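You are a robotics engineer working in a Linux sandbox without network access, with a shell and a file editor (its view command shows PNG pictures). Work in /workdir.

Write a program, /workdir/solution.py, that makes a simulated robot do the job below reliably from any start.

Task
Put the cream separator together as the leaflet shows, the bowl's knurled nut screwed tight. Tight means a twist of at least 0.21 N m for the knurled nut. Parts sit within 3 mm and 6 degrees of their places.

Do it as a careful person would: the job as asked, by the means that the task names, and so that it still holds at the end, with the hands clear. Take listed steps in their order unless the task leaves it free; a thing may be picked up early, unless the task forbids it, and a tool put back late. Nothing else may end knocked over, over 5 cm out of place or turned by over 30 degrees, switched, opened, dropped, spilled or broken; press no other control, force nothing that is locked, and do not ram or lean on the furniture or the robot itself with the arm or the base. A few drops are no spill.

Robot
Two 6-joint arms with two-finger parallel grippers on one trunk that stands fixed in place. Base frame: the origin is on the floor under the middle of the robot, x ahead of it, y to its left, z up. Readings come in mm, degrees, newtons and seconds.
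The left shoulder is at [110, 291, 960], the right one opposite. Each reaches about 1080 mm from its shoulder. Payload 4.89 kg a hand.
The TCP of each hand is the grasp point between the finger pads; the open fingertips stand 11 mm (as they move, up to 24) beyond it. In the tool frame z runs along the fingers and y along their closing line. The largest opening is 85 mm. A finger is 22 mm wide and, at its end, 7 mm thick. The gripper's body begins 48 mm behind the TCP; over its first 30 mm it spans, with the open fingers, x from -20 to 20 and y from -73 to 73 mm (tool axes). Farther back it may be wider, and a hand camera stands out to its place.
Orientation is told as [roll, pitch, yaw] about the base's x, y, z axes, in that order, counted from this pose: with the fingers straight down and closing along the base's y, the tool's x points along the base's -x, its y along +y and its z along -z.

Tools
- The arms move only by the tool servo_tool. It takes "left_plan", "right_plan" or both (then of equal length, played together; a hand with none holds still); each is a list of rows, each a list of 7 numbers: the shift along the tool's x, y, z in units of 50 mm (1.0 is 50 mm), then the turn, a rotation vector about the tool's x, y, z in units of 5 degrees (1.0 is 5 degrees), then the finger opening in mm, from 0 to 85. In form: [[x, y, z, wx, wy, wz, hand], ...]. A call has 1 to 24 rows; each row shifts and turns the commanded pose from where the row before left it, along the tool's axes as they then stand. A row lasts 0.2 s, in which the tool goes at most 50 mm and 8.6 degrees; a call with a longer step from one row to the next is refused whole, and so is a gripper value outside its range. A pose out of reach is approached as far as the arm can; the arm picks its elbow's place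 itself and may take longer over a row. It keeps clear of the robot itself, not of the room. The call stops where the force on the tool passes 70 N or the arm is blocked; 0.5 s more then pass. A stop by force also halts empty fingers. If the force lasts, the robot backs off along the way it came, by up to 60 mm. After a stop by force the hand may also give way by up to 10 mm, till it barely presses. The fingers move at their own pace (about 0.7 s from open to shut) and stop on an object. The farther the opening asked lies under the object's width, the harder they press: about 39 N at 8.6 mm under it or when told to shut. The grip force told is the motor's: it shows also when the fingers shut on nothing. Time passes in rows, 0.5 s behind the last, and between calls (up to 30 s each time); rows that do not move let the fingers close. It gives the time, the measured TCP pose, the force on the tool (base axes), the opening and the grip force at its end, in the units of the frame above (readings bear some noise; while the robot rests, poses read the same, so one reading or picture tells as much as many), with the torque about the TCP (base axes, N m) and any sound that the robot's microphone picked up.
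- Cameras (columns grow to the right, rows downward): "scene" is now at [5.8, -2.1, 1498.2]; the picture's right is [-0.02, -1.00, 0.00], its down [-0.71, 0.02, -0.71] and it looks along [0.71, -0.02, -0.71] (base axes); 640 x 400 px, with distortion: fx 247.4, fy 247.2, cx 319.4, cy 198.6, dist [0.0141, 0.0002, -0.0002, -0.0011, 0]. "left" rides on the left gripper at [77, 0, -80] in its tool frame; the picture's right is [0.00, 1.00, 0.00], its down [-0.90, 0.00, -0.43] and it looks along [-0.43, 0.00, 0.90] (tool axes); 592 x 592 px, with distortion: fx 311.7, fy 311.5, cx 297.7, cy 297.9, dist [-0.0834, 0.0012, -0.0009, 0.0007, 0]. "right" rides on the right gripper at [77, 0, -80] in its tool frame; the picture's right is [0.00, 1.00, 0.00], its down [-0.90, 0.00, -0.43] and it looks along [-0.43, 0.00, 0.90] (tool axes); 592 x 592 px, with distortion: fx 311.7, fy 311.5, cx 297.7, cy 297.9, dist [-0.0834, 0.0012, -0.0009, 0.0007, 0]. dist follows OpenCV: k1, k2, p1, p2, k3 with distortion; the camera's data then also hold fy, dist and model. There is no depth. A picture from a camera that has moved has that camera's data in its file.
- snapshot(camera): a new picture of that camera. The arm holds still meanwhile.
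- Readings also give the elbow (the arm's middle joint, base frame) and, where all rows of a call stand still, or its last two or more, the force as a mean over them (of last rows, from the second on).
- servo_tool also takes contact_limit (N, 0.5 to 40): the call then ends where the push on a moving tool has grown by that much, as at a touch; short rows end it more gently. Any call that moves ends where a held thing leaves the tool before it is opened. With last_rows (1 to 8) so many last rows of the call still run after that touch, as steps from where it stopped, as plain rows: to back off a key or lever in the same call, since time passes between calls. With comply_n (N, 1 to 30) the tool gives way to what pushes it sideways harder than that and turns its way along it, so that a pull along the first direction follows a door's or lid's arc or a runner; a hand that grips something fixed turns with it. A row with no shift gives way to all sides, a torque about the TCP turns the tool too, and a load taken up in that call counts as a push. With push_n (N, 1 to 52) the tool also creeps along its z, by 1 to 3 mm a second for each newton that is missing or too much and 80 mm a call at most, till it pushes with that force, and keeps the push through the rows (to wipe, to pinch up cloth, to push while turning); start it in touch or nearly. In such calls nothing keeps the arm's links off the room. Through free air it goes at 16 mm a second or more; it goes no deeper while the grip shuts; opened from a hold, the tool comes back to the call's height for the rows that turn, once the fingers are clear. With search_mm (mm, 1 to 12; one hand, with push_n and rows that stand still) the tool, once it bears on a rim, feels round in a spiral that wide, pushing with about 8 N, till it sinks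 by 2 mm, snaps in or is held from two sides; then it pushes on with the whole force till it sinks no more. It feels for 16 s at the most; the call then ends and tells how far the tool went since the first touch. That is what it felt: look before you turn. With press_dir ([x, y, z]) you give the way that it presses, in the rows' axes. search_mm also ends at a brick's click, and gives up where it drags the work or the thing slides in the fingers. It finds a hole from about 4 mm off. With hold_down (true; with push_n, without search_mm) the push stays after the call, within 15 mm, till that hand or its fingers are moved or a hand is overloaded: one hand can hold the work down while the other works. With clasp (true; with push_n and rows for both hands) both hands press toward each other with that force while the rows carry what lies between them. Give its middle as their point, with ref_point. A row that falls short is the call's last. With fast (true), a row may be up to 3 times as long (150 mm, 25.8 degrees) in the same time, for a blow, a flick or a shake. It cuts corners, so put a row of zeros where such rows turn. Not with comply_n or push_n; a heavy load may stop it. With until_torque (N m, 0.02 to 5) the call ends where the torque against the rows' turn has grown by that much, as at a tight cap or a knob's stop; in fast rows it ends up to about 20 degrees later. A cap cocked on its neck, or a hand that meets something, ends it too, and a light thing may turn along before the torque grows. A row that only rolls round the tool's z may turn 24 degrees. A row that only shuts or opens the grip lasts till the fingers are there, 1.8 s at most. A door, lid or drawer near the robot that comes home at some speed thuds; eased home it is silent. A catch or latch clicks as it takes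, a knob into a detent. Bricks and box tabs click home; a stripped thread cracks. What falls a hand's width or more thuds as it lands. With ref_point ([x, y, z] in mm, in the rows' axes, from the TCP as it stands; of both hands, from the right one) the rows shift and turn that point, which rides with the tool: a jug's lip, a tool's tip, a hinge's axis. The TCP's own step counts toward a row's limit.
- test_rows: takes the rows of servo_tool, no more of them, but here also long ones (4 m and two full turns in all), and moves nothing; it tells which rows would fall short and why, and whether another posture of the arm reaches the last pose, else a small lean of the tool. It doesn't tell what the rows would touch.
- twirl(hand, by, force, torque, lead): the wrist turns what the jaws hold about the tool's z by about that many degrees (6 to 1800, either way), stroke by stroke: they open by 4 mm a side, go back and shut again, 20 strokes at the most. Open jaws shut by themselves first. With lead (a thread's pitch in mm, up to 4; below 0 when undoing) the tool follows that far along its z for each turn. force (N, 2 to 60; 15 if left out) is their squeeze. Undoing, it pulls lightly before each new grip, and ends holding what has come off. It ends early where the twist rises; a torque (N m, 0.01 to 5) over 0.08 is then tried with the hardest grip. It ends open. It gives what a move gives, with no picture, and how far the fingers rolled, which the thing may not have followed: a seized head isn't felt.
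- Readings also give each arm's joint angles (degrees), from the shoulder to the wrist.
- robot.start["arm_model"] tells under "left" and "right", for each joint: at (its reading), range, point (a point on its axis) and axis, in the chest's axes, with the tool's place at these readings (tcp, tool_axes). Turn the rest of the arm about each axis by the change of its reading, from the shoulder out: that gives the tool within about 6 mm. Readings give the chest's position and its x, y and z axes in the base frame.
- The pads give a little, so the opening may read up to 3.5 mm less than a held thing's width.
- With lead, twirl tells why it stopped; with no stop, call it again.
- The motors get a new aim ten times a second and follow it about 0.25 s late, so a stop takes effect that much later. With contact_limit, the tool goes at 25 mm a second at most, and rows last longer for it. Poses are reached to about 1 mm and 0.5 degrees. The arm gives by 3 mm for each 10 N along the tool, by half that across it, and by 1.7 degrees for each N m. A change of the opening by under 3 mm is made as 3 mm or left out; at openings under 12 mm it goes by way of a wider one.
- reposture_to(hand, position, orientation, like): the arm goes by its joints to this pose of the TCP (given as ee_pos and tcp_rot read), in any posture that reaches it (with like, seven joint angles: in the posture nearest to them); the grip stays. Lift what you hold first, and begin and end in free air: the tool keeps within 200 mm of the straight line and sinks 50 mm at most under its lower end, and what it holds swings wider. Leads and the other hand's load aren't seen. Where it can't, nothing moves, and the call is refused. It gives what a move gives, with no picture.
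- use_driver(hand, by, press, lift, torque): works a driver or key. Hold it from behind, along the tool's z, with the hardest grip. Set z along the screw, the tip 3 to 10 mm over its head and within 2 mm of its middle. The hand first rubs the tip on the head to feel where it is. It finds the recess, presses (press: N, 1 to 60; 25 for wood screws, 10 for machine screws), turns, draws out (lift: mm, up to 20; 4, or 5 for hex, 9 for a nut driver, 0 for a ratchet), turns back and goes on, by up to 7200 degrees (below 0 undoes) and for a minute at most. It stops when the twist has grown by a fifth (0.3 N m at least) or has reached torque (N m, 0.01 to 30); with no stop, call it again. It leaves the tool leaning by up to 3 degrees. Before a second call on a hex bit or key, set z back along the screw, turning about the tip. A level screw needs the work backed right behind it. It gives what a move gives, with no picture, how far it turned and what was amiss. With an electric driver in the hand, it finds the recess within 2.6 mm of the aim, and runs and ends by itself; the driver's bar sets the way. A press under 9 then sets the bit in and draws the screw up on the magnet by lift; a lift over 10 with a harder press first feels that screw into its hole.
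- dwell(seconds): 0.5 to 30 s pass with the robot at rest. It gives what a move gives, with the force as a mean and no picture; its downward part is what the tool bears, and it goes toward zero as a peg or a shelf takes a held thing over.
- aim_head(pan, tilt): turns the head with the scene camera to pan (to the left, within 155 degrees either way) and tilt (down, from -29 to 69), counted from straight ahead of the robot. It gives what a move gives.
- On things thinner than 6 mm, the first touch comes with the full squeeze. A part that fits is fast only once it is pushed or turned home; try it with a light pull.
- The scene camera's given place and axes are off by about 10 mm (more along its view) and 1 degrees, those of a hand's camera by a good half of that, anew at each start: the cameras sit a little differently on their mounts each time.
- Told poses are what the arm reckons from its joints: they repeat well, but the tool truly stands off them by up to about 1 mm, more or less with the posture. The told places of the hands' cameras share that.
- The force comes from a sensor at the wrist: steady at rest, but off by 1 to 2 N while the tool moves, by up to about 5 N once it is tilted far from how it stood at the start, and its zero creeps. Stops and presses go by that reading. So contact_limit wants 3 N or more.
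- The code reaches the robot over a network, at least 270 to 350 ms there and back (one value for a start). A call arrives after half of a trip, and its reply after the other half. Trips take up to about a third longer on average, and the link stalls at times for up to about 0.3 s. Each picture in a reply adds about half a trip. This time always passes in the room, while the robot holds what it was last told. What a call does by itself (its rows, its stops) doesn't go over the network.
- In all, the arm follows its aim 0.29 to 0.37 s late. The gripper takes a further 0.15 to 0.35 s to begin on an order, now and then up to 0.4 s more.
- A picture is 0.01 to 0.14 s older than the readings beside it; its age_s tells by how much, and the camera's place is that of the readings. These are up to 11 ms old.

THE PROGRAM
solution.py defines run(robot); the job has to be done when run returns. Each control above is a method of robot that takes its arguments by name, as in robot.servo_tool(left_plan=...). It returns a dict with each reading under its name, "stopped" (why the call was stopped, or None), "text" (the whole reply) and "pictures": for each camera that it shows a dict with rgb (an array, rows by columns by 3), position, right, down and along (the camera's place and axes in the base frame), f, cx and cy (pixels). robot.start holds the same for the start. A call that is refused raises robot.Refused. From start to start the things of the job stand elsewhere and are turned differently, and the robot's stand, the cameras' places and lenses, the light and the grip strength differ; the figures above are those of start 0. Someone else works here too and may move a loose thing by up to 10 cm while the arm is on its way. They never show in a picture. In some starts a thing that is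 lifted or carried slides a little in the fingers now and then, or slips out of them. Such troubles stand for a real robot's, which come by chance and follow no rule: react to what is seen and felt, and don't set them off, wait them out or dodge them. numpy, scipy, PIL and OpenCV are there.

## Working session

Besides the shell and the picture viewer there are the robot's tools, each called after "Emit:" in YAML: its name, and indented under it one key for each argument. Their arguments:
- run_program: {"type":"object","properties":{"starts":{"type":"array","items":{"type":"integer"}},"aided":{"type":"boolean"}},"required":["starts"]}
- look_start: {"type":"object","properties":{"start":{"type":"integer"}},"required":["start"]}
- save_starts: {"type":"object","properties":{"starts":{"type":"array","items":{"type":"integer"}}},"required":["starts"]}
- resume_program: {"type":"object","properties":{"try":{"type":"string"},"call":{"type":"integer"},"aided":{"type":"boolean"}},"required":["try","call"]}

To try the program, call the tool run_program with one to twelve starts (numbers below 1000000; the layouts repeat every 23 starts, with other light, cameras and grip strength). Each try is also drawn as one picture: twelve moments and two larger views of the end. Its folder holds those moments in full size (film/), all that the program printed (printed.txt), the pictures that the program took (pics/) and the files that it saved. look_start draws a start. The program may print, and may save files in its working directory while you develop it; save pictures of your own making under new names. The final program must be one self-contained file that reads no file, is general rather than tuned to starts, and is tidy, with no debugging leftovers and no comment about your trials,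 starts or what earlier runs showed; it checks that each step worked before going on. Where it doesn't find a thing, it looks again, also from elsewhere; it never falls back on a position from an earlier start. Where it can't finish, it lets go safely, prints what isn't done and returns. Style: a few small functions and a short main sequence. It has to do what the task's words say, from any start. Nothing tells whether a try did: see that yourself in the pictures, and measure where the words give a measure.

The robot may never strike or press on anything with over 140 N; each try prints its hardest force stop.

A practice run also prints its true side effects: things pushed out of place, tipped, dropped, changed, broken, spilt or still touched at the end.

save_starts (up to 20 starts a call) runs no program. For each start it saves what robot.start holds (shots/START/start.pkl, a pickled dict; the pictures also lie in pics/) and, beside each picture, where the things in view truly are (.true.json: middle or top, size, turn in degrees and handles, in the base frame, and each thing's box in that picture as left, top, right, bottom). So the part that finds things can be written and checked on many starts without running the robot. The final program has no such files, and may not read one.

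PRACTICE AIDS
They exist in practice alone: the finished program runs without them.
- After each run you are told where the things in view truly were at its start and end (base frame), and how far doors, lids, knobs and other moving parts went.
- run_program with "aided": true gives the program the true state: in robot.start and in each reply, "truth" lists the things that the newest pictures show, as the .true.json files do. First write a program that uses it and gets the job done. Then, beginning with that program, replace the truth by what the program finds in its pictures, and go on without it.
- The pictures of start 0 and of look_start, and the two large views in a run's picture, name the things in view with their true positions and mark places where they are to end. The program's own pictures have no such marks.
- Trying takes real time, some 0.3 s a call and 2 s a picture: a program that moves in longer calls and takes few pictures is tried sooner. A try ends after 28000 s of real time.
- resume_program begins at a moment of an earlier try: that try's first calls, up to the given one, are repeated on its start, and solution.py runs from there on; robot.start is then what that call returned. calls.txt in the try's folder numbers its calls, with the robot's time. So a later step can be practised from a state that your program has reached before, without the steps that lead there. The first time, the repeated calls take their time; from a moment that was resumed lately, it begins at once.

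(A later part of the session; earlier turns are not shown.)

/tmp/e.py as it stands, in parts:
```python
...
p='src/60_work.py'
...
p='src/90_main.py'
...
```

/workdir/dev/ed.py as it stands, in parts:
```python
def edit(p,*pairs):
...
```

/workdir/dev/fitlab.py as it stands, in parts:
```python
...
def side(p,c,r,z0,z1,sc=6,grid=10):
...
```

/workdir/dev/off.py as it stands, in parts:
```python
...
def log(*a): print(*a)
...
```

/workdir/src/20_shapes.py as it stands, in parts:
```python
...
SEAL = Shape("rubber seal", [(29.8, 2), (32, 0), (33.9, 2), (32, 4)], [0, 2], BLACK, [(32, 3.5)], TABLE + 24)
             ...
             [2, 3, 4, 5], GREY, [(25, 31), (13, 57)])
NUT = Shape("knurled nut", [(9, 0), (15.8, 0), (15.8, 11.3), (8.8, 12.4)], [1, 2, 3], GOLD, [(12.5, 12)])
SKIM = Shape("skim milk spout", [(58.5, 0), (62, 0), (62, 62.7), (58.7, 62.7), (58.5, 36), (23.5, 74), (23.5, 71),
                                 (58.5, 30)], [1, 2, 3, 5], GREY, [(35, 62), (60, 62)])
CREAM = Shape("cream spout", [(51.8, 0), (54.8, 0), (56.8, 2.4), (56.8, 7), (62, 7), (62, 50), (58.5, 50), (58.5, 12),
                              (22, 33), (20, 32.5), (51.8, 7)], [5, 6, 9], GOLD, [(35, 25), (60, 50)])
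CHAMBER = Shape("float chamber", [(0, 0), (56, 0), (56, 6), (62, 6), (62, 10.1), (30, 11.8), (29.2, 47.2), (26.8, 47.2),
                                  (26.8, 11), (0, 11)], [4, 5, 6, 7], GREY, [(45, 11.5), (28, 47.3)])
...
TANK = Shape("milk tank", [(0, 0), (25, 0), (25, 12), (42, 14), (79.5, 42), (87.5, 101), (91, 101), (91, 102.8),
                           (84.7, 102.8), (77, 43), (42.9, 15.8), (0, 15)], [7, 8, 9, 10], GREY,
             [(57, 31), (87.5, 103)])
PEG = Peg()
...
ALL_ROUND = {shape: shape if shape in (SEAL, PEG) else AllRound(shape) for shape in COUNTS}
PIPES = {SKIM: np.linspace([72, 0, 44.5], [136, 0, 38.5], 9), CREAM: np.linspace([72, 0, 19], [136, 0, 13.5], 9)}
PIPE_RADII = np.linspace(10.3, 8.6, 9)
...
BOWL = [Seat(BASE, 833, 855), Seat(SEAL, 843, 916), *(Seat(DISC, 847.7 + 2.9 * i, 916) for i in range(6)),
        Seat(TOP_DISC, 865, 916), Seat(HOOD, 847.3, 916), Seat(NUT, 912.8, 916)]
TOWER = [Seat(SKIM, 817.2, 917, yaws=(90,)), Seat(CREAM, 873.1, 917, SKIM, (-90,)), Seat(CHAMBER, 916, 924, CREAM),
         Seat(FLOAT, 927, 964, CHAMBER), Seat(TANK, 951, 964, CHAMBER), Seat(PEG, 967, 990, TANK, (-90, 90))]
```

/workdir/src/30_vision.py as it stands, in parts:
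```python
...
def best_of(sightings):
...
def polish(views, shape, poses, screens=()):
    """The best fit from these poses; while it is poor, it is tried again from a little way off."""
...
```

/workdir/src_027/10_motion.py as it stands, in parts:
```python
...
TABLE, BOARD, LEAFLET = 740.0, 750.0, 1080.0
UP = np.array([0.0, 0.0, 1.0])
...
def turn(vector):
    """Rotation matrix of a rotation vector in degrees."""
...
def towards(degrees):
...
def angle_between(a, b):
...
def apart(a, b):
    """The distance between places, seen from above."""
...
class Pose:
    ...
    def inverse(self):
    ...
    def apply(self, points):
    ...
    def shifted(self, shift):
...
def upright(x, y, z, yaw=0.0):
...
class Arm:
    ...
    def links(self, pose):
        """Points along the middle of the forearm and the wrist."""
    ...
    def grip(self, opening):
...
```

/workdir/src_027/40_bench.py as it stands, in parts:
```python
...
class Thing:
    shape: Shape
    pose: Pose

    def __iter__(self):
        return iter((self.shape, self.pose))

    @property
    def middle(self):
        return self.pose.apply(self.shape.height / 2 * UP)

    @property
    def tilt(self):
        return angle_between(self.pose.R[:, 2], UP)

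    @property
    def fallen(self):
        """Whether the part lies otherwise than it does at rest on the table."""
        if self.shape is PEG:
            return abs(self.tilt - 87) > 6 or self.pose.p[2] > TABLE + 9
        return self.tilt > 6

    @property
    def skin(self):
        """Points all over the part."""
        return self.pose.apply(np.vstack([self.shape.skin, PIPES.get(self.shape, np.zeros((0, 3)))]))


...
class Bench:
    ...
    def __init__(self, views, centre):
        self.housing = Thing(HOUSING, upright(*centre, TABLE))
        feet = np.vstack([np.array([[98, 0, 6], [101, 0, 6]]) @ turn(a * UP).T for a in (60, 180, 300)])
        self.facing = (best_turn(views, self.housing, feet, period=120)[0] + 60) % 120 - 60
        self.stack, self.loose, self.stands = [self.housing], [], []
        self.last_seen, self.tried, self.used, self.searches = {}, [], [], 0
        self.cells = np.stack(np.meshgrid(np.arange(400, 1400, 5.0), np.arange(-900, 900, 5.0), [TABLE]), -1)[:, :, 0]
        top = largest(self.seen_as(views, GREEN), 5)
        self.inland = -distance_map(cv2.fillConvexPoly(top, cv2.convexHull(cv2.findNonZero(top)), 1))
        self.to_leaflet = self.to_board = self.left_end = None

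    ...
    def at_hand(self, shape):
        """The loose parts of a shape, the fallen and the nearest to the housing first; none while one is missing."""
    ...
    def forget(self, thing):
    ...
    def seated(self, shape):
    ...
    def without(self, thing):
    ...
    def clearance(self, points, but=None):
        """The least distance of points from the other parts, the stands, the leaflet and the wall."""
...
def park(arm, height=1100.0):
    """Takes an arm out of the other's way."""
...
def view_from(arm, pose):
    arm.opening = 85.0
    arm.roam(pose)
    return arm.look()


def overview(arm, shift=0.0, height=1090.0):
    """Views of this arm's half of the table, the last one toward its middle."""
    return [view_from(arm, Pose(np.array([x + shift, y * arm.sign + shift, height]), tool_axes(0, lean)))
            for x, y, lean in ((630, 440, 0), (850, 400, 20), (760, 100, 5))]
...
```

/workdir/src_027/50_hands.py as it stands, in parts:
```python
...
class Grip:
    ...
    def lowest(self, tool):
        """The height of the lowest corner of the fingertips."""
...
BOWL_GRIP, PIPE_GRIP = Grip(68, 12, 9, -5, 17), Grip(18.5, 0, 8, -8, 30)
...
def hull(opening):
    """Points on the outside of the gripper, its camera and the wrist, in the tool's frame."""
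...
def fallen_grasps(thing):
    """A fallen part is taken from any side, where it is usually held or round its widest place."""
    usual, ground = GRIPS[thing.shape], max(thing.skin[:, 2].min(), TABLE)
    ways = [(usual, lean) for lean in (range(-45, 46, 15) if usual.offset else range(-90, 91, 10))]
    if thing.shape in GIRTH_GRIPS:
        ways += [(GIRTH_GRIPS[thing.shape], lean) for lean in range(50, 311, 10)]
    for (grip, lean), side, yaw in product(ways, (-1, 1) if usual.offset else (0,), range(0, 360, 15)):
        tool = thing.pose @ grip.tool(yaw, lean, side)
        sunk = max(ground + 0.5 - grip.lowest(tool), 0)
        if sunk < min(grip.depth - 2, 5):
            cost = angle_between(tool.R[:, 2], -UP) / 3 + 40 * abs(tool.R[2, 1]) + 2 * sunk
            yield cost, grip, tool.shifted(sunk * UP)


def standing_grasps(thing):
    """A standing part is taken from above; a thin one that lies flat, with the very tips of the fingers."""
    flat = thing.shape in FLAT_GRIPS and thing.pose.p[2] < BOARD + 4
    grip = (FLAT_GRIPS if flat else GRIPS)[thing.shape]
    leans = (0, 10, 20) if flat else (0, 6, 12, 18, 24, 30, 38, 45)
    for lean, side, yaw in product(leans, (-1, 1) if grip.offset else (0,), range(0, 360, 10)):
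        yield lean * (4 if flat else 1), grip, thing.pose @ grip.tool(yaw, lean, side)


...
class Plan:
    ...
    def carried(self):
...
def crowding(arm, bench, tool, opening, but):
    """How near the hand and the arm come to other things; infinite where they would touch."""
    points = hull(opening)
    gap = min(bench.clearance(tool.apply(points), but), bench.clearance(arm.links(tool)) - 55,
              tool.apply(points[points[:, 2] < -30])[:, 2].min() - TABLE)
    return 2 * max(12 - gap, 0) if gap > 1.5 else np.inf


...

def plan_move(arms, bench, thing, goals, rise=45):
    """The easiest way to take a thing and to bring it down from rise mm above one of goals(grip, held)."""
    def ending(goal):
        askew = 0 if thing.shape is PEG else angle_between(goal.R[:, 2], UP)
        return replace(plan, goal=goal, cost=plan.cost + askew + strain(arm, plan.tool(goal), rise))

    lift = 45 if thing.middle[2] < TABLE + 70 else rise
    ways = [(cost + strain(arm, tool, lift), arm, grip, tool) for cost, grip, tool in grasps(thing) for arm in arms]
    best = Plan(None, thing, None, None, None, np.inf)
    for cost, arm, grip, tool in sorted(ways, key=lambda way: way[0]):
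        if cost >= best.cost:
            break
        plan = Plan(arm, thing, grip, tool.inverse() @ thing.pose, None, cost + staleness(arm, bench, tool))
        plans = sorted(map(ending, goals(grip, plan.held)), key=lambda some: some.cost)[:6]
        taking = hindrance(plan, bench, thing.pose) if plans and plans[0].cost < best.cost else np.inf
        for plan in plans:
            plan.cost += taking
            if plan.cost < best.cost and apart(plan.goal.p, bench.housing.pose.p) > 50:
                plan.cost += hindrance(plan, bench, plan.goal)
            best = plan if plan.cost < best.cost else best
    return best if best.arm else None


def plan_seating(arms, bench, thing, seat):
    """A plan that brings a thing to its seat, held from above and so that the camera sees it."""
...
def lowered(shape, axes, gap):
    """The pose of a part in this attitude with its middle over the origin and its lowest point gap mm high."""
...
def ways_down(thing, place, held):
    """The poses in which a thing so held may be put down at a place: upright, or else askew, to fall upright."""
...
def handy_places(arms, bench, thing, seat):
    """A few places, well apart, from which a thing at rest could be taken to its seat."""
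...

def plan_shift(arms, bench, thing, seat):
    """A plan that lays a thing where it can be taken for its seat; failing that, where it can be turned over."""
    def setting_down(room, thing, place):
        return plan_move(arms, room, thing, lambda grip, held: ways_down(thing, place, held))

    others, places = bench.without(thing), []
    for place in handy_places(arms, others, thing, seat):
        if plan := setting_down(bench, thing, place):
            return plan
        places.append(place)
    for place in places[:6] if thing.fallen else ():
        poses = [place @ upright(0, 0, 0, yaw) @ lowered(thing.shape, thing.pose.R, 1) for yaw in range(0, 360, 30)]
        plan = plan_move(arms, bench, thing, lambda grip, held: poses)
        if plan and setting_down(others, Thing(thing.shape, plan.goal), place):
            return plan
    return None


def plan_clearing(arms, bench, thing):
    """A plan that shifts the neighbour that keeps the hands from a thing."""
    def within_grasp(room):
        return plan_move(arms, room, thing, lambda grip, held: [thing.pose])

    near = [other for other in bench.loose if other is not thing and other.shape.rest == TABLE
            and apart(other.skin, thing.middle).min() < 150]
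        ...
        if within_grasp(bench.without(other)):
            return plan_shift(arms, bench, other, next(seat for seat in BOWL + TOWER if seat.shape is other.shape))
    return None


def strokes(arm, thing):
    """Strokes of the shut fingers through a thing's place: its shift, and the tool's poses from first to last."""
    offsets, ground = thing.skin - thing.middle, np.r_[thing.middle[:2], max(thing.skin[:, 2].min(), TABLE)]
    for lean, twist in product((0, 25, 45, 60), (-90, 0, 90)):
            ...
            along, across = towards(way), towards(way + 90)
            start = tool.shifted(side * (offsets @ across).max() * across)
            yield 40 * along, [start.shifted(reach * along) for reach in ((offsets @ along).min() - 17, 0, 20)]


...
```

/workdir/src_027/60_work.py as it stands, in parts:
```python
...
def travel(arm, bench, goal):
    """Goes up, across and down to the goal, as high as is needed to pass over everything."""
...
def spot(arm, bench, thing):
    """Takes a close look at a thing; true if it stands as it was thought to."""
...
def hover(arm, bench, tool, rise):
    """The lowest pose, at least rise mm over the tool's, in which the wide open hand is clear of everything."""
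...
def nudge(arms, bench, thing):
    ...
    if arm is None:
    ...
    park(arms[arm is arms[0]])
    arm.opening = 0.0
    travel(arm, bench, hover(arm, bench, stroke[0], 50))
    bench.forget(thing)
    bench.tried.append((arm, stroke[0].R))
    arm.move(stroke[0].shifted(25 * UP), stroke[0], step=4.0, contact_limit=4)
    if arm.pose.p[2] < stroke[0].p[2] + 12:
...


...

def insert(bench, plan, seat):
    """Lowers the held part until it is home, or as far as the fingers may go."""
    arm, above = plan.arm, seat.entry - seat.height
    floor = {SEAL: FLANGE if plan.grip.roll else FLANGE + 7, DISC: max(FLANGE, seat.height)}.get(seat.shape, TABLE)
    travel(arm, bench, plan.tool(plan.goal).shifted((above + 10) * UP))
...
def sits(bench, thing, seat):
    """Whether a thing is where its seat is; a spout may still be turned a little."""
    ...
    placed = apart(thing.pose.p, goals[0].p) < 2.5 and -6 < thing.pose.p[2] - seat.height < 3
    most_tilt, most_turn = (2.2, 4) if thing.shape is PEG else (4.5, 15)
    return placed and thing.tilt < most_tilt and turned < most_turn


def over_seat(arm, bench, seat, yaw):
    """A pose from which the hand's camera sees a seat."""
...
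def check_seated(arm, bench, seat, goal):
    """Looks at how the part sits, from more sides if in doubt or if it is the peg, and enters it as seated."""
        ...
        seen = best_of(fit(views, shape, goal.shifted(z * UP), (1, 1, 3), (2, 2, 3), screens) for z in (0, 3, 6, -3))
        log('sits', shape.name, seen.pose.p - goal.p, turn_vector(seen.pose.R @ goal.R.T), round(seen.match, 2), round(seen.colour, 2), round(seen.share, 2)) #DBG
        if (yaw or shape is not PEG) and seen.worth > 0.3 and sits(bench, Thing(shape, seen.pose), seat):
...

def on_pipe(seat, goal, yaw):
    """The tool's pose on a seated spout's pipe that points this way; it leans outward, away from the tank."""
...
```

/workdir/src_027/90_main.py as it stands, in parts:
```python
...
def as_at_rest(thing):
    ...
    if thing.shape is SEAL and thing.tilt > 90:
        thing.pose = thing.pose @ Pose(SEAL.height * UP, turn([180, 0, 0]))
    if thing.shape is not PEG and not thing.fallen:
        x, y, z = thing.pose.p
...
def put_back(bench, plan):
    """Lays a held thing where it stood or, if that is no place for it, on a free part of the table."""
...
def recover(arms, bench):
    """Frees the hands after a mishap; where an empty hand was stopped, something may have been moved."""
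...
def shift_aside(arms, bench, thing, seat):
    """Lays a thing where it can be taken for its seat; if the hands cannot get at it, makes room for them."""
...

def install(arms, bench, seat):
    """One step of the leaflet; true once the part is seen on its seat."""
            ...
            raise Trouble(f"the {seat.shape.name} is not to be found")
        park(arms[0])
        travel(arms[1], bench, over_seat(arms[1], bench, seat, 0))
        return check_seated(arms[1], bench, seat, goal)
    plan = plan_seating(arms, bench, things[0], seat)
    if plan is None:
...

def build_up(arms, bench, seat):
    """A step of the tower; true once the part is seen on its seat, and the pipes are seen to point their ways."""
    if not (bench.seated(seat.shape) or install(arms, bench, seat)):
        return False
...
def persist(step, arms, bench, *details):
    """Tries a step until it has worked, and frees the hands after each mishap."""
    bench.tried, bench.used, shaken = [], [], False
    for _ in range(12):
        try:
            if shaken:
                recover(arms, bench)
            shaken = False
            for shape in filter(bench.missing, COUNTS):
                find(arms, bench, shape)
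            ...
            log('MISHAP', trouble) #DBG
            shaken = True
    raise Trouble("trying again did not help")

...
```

View /workdir/pics/m.png

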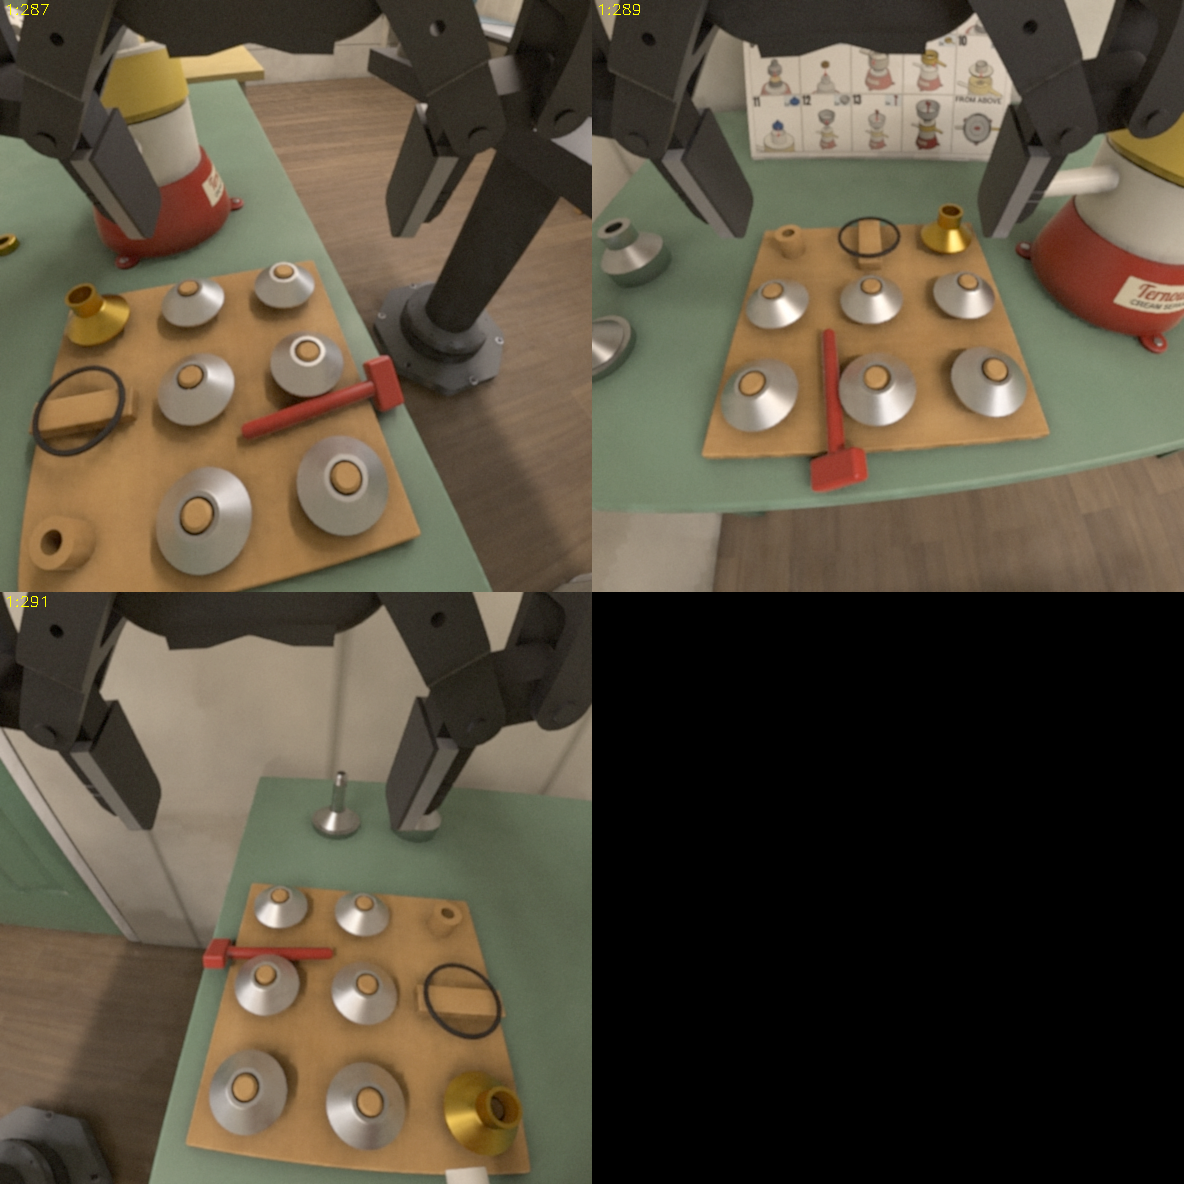

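```bash
cd /workdir; python3 - <<'E'
import sys; sys.path.insert(0,'dev')
from ed import edit
edit('src/20_shapes.py',('[(9, 0), (15.8, 0), (15.8, 11.3), (8.8, 12.4)]','[(10.2, 0), (15.8, 0), (15.8, 11.3), (8.8, 12.4)]'))
edit('src/40_bench.py',
('''    @property
    def skin(self):
        """Points all over the part."""
        return self.pose.apply(np.vstack([self.shape.skin, PIPES.get(self.shape, np.zeros((0, 3)))]))
''','''    @property
    def skin(self):
        """Points all over the part."""
        return self.pose.apply(np.vstack([self.shape.skin, PIPES.get(self.shape, np.zeros((0, 3)))]))

    def overturn(self):
        self.pose = self.pose @ Pose(self.shape.height * UP, turn([180, 0, 0]))
'''),
('''        self.last_seen, self.tried, self.used, self.searches = {}, [], [], 0
''','''        self.last_seen, self.tried, self.used, self.searches, self.shaken = {}, [], [], 0, False
'''))
edit('src/50_hands.py',
('''        sunk = max(ground + 0.5 - grip.lowest(tool), 0)
        if sunk < min(grip.depth - 2, 5):
''','''        sunk = max(ground + 0.5 - grip.lowest(tool), 0)
        if (sunk * np.abs(tool.R[2]) < [7.5, 3, min(grip.depth - 2, 5)]).all():
'''),
('''def standing_grasps(thing):''','''def pipe_grasps(spout):
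    """To be laid otherwise, a fallen spout is taken by its pipe."""
    for roll, lean in product(range(0, 360, 15), (0, 15, 30)):
        tool = spout.pose @ Pose(PIPES[spout.shape][2], turn([roll, 0, 0])) @ PIPE_GRIP.tool(180, lean)
        if tool.apply(hull(PIPE_GRIP.width + PIPE_GRIP.play))[:, 2].min() > TABLE + 2:
            yield angle_between(tool.R[:, 2], -UP) / 3, PIPE_GRIP, tool


def standing_grasps(thing):'''),
('''    points = hull(opening)
    gap = min(bench.clearance(tool.apply(points), but), bench.clearance(arm.links(tool)) - 55,
              tool.apply(points[points[:, 2] < -30])[:, 2].min() - TABLE)
''','''    points, links = hull(opening), arm.links(tool)
    gap = min(bench.clearance(tool.apply(points), but), min(bench.clearance(links), links[:, 2].min() - TABLE) - 55,
              tool.apply(points[points[:, 2] < -30])[:, 2].min() - TABLE)
'''),
('''def plan_move(arms, bench, thing, goals, rise=45):''','''def plan_move(arms, bench, thing, goals, rise=45, grasps=grasps):'''),
('''def plan_shift(arms, bench, thing, seat):
    """A plan that lays a thing where it can be taken for its seat; failing that, where it can be turned over."""
    def setting_down(room, thing, place):
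        return plan_move(arms, room, thing, lambda grip, held: ways_down(thing, place, held))

    others, places = bench.without(thing), []
    for place in handy_places(arms, others, thing, seat):
        if plan := setting_down(bench, thing, place):
            return plan
        places.append(place)
    for place in places[:6] if thing.fallen else ():
        poses = [place @ upright(0, 0, 0, yaw) @ lowered(thing.shape, thing.pose.R, 1) for yaw in range(0, 360, 30)]
        plan = plan_move(arms, bench, thing, lambda grip, held: poses)
        if plan and setting_down(others, Thing(thing.shape, plan.goal), place):
            return plan
    return None
''','''def plan_setting_down(arms, bench, thing, place):
    return plan_move(arms, bench, thing, lambda grip, held: ways_down(thing, place, held))


def plan_halfway(arms, bench, thing, seat, place):
    """A plan that lays a fallen thing so that it can then be set upright: as it lies or, like a wheel, on its side."""
    def goals(grip, held):
        return [pose for pose in poses if grip.lowest(pose @ held.inverse()) > TABLE]

    shape, others, attitudes = thing.shape, bench.without(thing), [thing.pose.R]
    if shape in (SKIM, CREAM, NUT):
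        attitudes = [turn([0, 20, 0]) @ turn([roll, 0, 0]) for roll in (90, -90)]
    poses = [place @ upright(0, 0, 0, yaw) @ lowered(shape, axes, 1) for axes in attitudes for yaw in range(0, 360, 30)]
    poses = [pose for pose in poses if others.clearance(Thing(shape, pose).skin) > 10]
    while plan := plan_move(arms, bench, thing, goals, grasps=pipe_grasps if shape in PIPES else grasps):
        laid = Thing(shape, plan.goal)
        if plan_seating(arms, others, laid, seat) or plan_setting_down(arms, others, laid, place):
            return plan
        poses = [pose for pose in poses if pose is not plan.goal]
    return None


def plan_shift(arms, bench, thing, seat):
    """A plan that lays a thing where it can be taken for its seat; failing that, where it can be turned over."""
    places = []
    for place in handy_places(arms, bench.without(thing), thing, seat):
        if plan := plan_setting_down(arms, bench, thing, place):
            return plan
        places.append(place)
    plans = (plan_halfway(arms, bench, thing, seat, place) for place in places[:5] if thing.fallen)
    return next(filter(None, plans), None)
'''),
('''            return plan_shift(arms, bench, other, next(seat for seat in BOWL + TOWER if seat.shape is other.shape))
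''','''            return plan_shift(arms, bench, other, next(seat for seat in BOWL + TOWER if seat.shape is other.shape))
'''),
('''            start = tool.shifted(side * (offsets @ across).max() * across)
            yield 40 * along, [start.shifted(reach * along) for reach in ((offsets @ along).min() - 17, 0, 20)]
''','''            aside = side * (offsets @ across).max()
            touch = (offsets @ along)[np.abs(offsets @ across - aside) < 20].min(initial=0)
            yield 35 * along, [tool.shifted(aside * across + (touch + reach) * along) for reach in (-17, 5, 28)]
'''),
('''    """Strokes of the shut fingers through a thing's place: its shift, and the tool's poses from first to last."""''',
 '''    """Short strokes of the shut fingers against a thing: its shift, and the tool's poses from first to last."""'''))
edit('src/60_work.py',
('''    arm.opening = 85.0
    travel(arm, bench, hover(arm, bench, tool, rise + 20))
    if not thing.fallen and not spot(arm, bench, thing):
        return False
    tool = plan.tool(thing.pose)
    bench.forget(thing)
    bench.tried.append((arm, tool.R))
''','''    arm.opening = 85.0
    bench.tried.append((arm, tool.R))
    travel(arm, bench, hover(arm, bench, tool, rise + 20))
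    if not thing.fallen and not spot(arm, bench, thing):
        return False
    tool = plan.tool(thing.pose)
    bench.forget(thing)
'''),
('''    arm.opening = 0.0
    travel(arm, bench, hover(arm, bench, stroke[0], 50))
    bench.forget(thing)
    bench.tried.append((arm, stroke[0].R))
''','''    arm.opening = 0.0
    bench.tried.append((arm, stroke[0].R))
    travel(arm, bench, hover(arm, bench, stroke[0], 50))
    bench.forget(thing)
'''),
('''    most_tilt, most_turn = (2.2, 4) if thing.shape is PEG else (4.5, 15)
    return placed and thing.tilt < most_tilt and turned < most_turn
''','''    most_tilt = 2.2 if thing.shape in (*LARGE, PEG) else 4.5
    return placed and thing.tilt < most_tilt and turned < (4 if thing.shape is PEG else 15)
'''),
('''        log('sits', shape.name,''','''        if shape in LARGE and seen.match < 0.6:
            cocked = [goal @ Pose(3 * UP, turn(5 * towards(way))) for way in range(0, 360, 45)]
            seen = best_of([seen, polish(views, shape, cocked, screens)])
        log('sits', shape.name,'''),
('''def on_pipe(seat, goal, yaw):''','''def visit_seat(arms, bench, seat, goal):
    park(arms[0])
    travel(arms[1], bench, over_seat(arms[1], bench, seat, 0))
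    return check_seated(arms[1], bench, seat, goal)


def on_pipe(seat, goal, yaw):'''))
edit('src/20_shapes.py',('''PIPES = {SKIM''','''LARGE = (SKIM, CREAM, CHAMBER, TANK)
PIPES = {SKIM'''))
edit('src/90_main.py',
('''        thing.pose = thing.pose @ Pose(SEAL.height * UP, turn([180, 0, 0]))
''','''        thing.overturn()
'''),
('''        park(arms[0])
        travel(arms[1], bench, over_seat(arms[1], bench, seat, 0))
        return check_seated(arms[1], bench, seat, goal)
''','''        return visit_seat(arms, bench, seat, goal)
'''),
('''    insert(bench, plan, seat)
''','''    insert(bench, plan, seat)
    if seat.shape is NUT and plan.carried.pose.p[2] < seat.height - 3:
        return reject_nut(bench, plan)
'''),
('''def install(arms, bench, seat):''','''def reject_nut(bench, plan):
    """A nut that sinks past the start of its thread is upside down; it is laid back, to be turned over."""
    put_back(bench, plan)
    for nut in bench.at_hand(NUT):
        nut.overturn()


def install(arms, bench, seat):'''),
('''def build_up(arms, bench, seat):
    """A step of the tower; true once the part is seen on its seat, and the pipes are seen to point their ways."""
''','''def steady(arms, bench):
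    """Takes off what lies askew on the tower; true once the uppermost large part is seen to sit right."""
    for seat in TOWER[::-1]:
        for thing in bench.at_hand(seat.shape):
            aloft = apart(thing.middle, bench.housing.middle) < 60
            if aloft and (not bench.seated(seat.guide) or seat.shape in LARGE and not sits(bench, thing, seat)):
                return shift_aside(arms, bench, thing, seat)
        if seat.shape in LARGE and (top := bench.seated(seat.shape)):
            while (thing := bench.stack.pop()) is not top:
                bench.loose.append(thing)
            bench.last_seen[seat.shape] = top.middle
            return visit_seat(arms, bench, seat, top.pose)
    return True


def build_up(arms, bench, seat):
    """A step of the tower; true once the part is seen on its seat, and the pipes are seen to point their ways."""
    if bench.shaken and not steady(arms, bench):
        return False
    bench.shaken = False
    for earlier in TOWER[:TOWER.index(seat)]:
        if not bench.seated(earlier.shape):
            persist(build_up, arms, bench, earlier)
'''),
('''    bench.tried, bench.used, shaken = [], [], False
    for _ in range(12):
        try:
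            if shaken:
                recover(arms, bench)
            shaken = False
''','''    bench.tried, bench.used, stuck = [], [], False
    for _ in range(16):
        try:
            if stuck:
                recover(arms, bench)
            stuck = False
'''),
('''            shaken = True
''','''            stuck = bench.shaken = True
'''))
E
cat dev/dry.py | head -80
```

```text
from off import *
def upgrade(bench,first=None):
    for k,v in dict(last_seen={},tried=[],used=[],searches=0).items():
        if not hasattr(bench,k): setattr(bench,k,v)
    if hasattr(bench,'left_end') and len(bench.stands)==13: return
    if first is None: bench.map_board()
    else: bench.stands,bench.to_board=first.stands,first.to_board
def state(run,n=None):
    S=sorted(glob.glob(f'/workdir/runs/{run}/state_*.pkl'));arms,b0=pstate(S[0])[:2];upgrade(b0)
    if n is None: return arms,b0
    arms,bench=pstate(f'/workdir/runs/{run}/state_{n:04d}.pkl')[:2];upgrade(bench,b0);return arms,bench
def desc(plan):
    a=plan.arm;y0,l0=a.yaw_and_lean(plan.tool(plan.thing.pose));y1,l1=a.yaw_and_lean(plan.tool(plan.goal))
    return f"{plan.thing.shape.name.split()[-2 if plan.thing.shape in PIPES else -1]}:{a.side[0]} y{y0:.0f} l{-l0[1]:.0f}>{-l1[1]:.0f} c{plan.cost:.0f}"
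class Kin:
    """fake robot: plain kinematics, checks row limits and clearance in travel"""
    Refused=RuntimeError
    def __init__(s,arms,bench): s.arms={a.side:a for a in arms};s.bench=bench;s.rows=0;s.worst=99;s.top=0;s.gap=99;s.check=False;s.slow=0
    def servo_tool(s,**kw):
        side='left' if 'left_plan' in kw else 'right';a=s.arms[side];p=a.pose;plan=kw[side+'_plan'];assert 1<=len(plan)<=24
        load=hull(a.opening)
        if a.hold: load=np.vstack([load,Thing(a.hold.thing.shape,a.hold.held).skin])
        for r in plan:
            assert np.linalg.norm(r[:3])<=1.0001 and np.linalg.norm(r[3:6])*5<=8.6,r
            p=p@Pose(np.array(r[:3])*50,turn(np.array(r[3:6])*5));s.rows+=1;s.worst=min(s.worst,a.spare(p));s.top=max(s.top,p.p[2])
            if 'contact_limit' in kw: s.slow+=np.linalg.norm(r[:3])*2
            if s.check: s.gap=min(s.gap,s.bench.clearance(p.apply(load)),s.bench.clearance(a.links(p))-45)
        e=Rotation.from_matrix(p.R@FINGERS_DOWN).as_euler('xyz',degrees=True)
        return {side+'_tcp_rot':e,side+'_ee_pos':p.p,side+'_force':[0,0,0],side+'_moment':[0,0,0],side+'_grip_width':plan[-1][6],'stopped':None}
def sim(arms,bench,plan,up):
    arm=plan.arm;K=arm.robot;K.check=True;park(arms[arm is arms[0]]);tool=plan.tool(plan.thing.pose);arm.opening=85.
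    rise=max(plan.thing.skin[:,2].max()-tool.apply(hull(plan.grip.width))[:,2].min(),0)+28
    travel(arm,bench,hover(arm,bench,tool,rise));K.check=False;arm.opening=plan.grip.width
    arm.move(tool);arm.hold=plan;bench.loose.remove(plan.thing);arm.move(arm.pose.shifted(30*UP));K.check=True
    travel(arm,bench,arm.reachable(plan.tool(plan.goal).shifted(up*UP)));K.check=False;arm.move(plan.tool(plan.goal));arm.hold=None;arm.move(arm.reachable(arm.pose.shifted((up+plan.thing.shape.height/2+20)*UP)))
def note(K,out,name):
    if K.worst<0: out.append(f'{name} spare {K.worst:.0f}')
    if K.gap<6: out.append(f'{name} GAP {K.gap:.0f}')
    K.worst=K.gap=99
def bring(arms,bench,thing,seat,out,shift_only=False):
    K=arms[0].robot
    for k in range(4):
        t=time.time();plan=None if shift_only else plan_seating(arms,bench,thing,seat)
        if plan:
            if time.time()-t>4: out.append(f'{seat.shape.name} {time.time()-t:.0f}s')
            if plan.cost>22 or seat.shape is PEG or thing.fallen: out.append(desc(plan))
            sim(arms,bench,plan,seat.entry-seat.height+10);note(K,out,seat.shape.name);return plan
        plan=plan_shift(arms,bench,thing,seat)
        out.append('SHIFT '+(desc(plan)+f' to {Thing(thing.shape,plan.goal).middle[:2].round()} t{Thing(thing.shape,plan.goal).tilt:.0f}' if plan else thing.shape.name+' IMPOSSIBLE')+f' {time.time()-t:.0f}s')
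        if not plan and (plan:=plan_clearing(arms,bench,thing)):
            out.append('CLEAR '+desc(plan)+f' {plan.goal.p}');sim(arms,bench,plan,30);bench.loose.append(Thing(plan.thing.shape,plan.goal));continue
        if not plan:
            t=time.time();arm,st=plan_nudge(arms,bench,thing);out.append(f'NUDGE {arm.side} {arm.yaw_and_lean(st[0])} {st[0].p.round()} {st[-1].p.round()} {time.time()-t:.0f}s' if arm else 'no nudge');bench.loose.remove(thing);return
        sim(arms,bench,plan,30);note(K,out,'shift');thing=Thing(thing.shape,plan.goal)
        if thing.shape is not PEG and thing.tilt<60: thing=Thing(thing.shape,upright(*thing.middle[:2],TABLE,heading(thing.pose.R[:,0])))
        bench.loose.append(thing)
        if shift_only: return
def dry(arms,bench):
    out=[];K=Kin(arms,bench)
    for a in arms: a.robot=K
    for seat in BOWL+TOWER:
        if seat is TOWER[0]:
            for s in TOWER[1:]:
                th=bench.at_hand(s.shape)[0]
                if not plan_seating(arms,bench.ahead_of(s),th,s): bring(arms,bench,th,s,out,True)
        plan=bring(arms,bench,bench.at_hand(seat.shape)[0],seat,out)
        bench.stack.append(Thing(seat.shape,plan.goal if plan else bench.goals(seat)[0]))
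    K.check=True
    for seat in TOWER[:2]:
        goal=bench.goals(seat)[0];due=heading(goal.R[:,0]);arm,other=arms if due>0 else arms[::-1];park(other);arm.opening=85.
        travel(arm,bench,arm.reachable(on_pipe(seat,goal,due)@upright(0,0,-70)));note(K,out,'pipe')
    for a in arms: park(a)
    note(K,out,'park')
    return out+[f'rows {K.rows} slow {K.slow:.0f}s top {K.top:.0f}']
if __name__=='__main__':
  for d in sys.argv[1:]:
    arms,bench=state(d);t=time.time()
    try: print(d,len(bench.loose),' | '.join(dry(arms,bench)),f'cpu {time.time()-t:.0f}',flush=True)
    except Exception as e:
        import traceback;print(d,traceback.format_exc()[-400:])
```

```bash
cd /workdir; ls; wc -l src/*; python3 dev/lint.py; diff -r src src_026 | wc -l
```

```text
__pycache__
build.sh
dev
pics
res.sh
runs
shots
solution.py
solution_026.py
src
src_021
src_022
src_025
src_026
src_027
start0
tab.py
   237 src/10_motion.py
   158 src/20_shapes.py
   373 src/30_vision.py
   380 src/40_bench.py
   331 src/50_hands.py
   344 src/60_work.py
   222 src/90_main.py
  2045 total
unused globals {'AllRound', 'run'}
unused methods set() unused attrs set()
long [] lines 2029
big [('hunt', 24), ('survey', 24), ('screw_nut', 25), ('__init__', 23)]
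274
```

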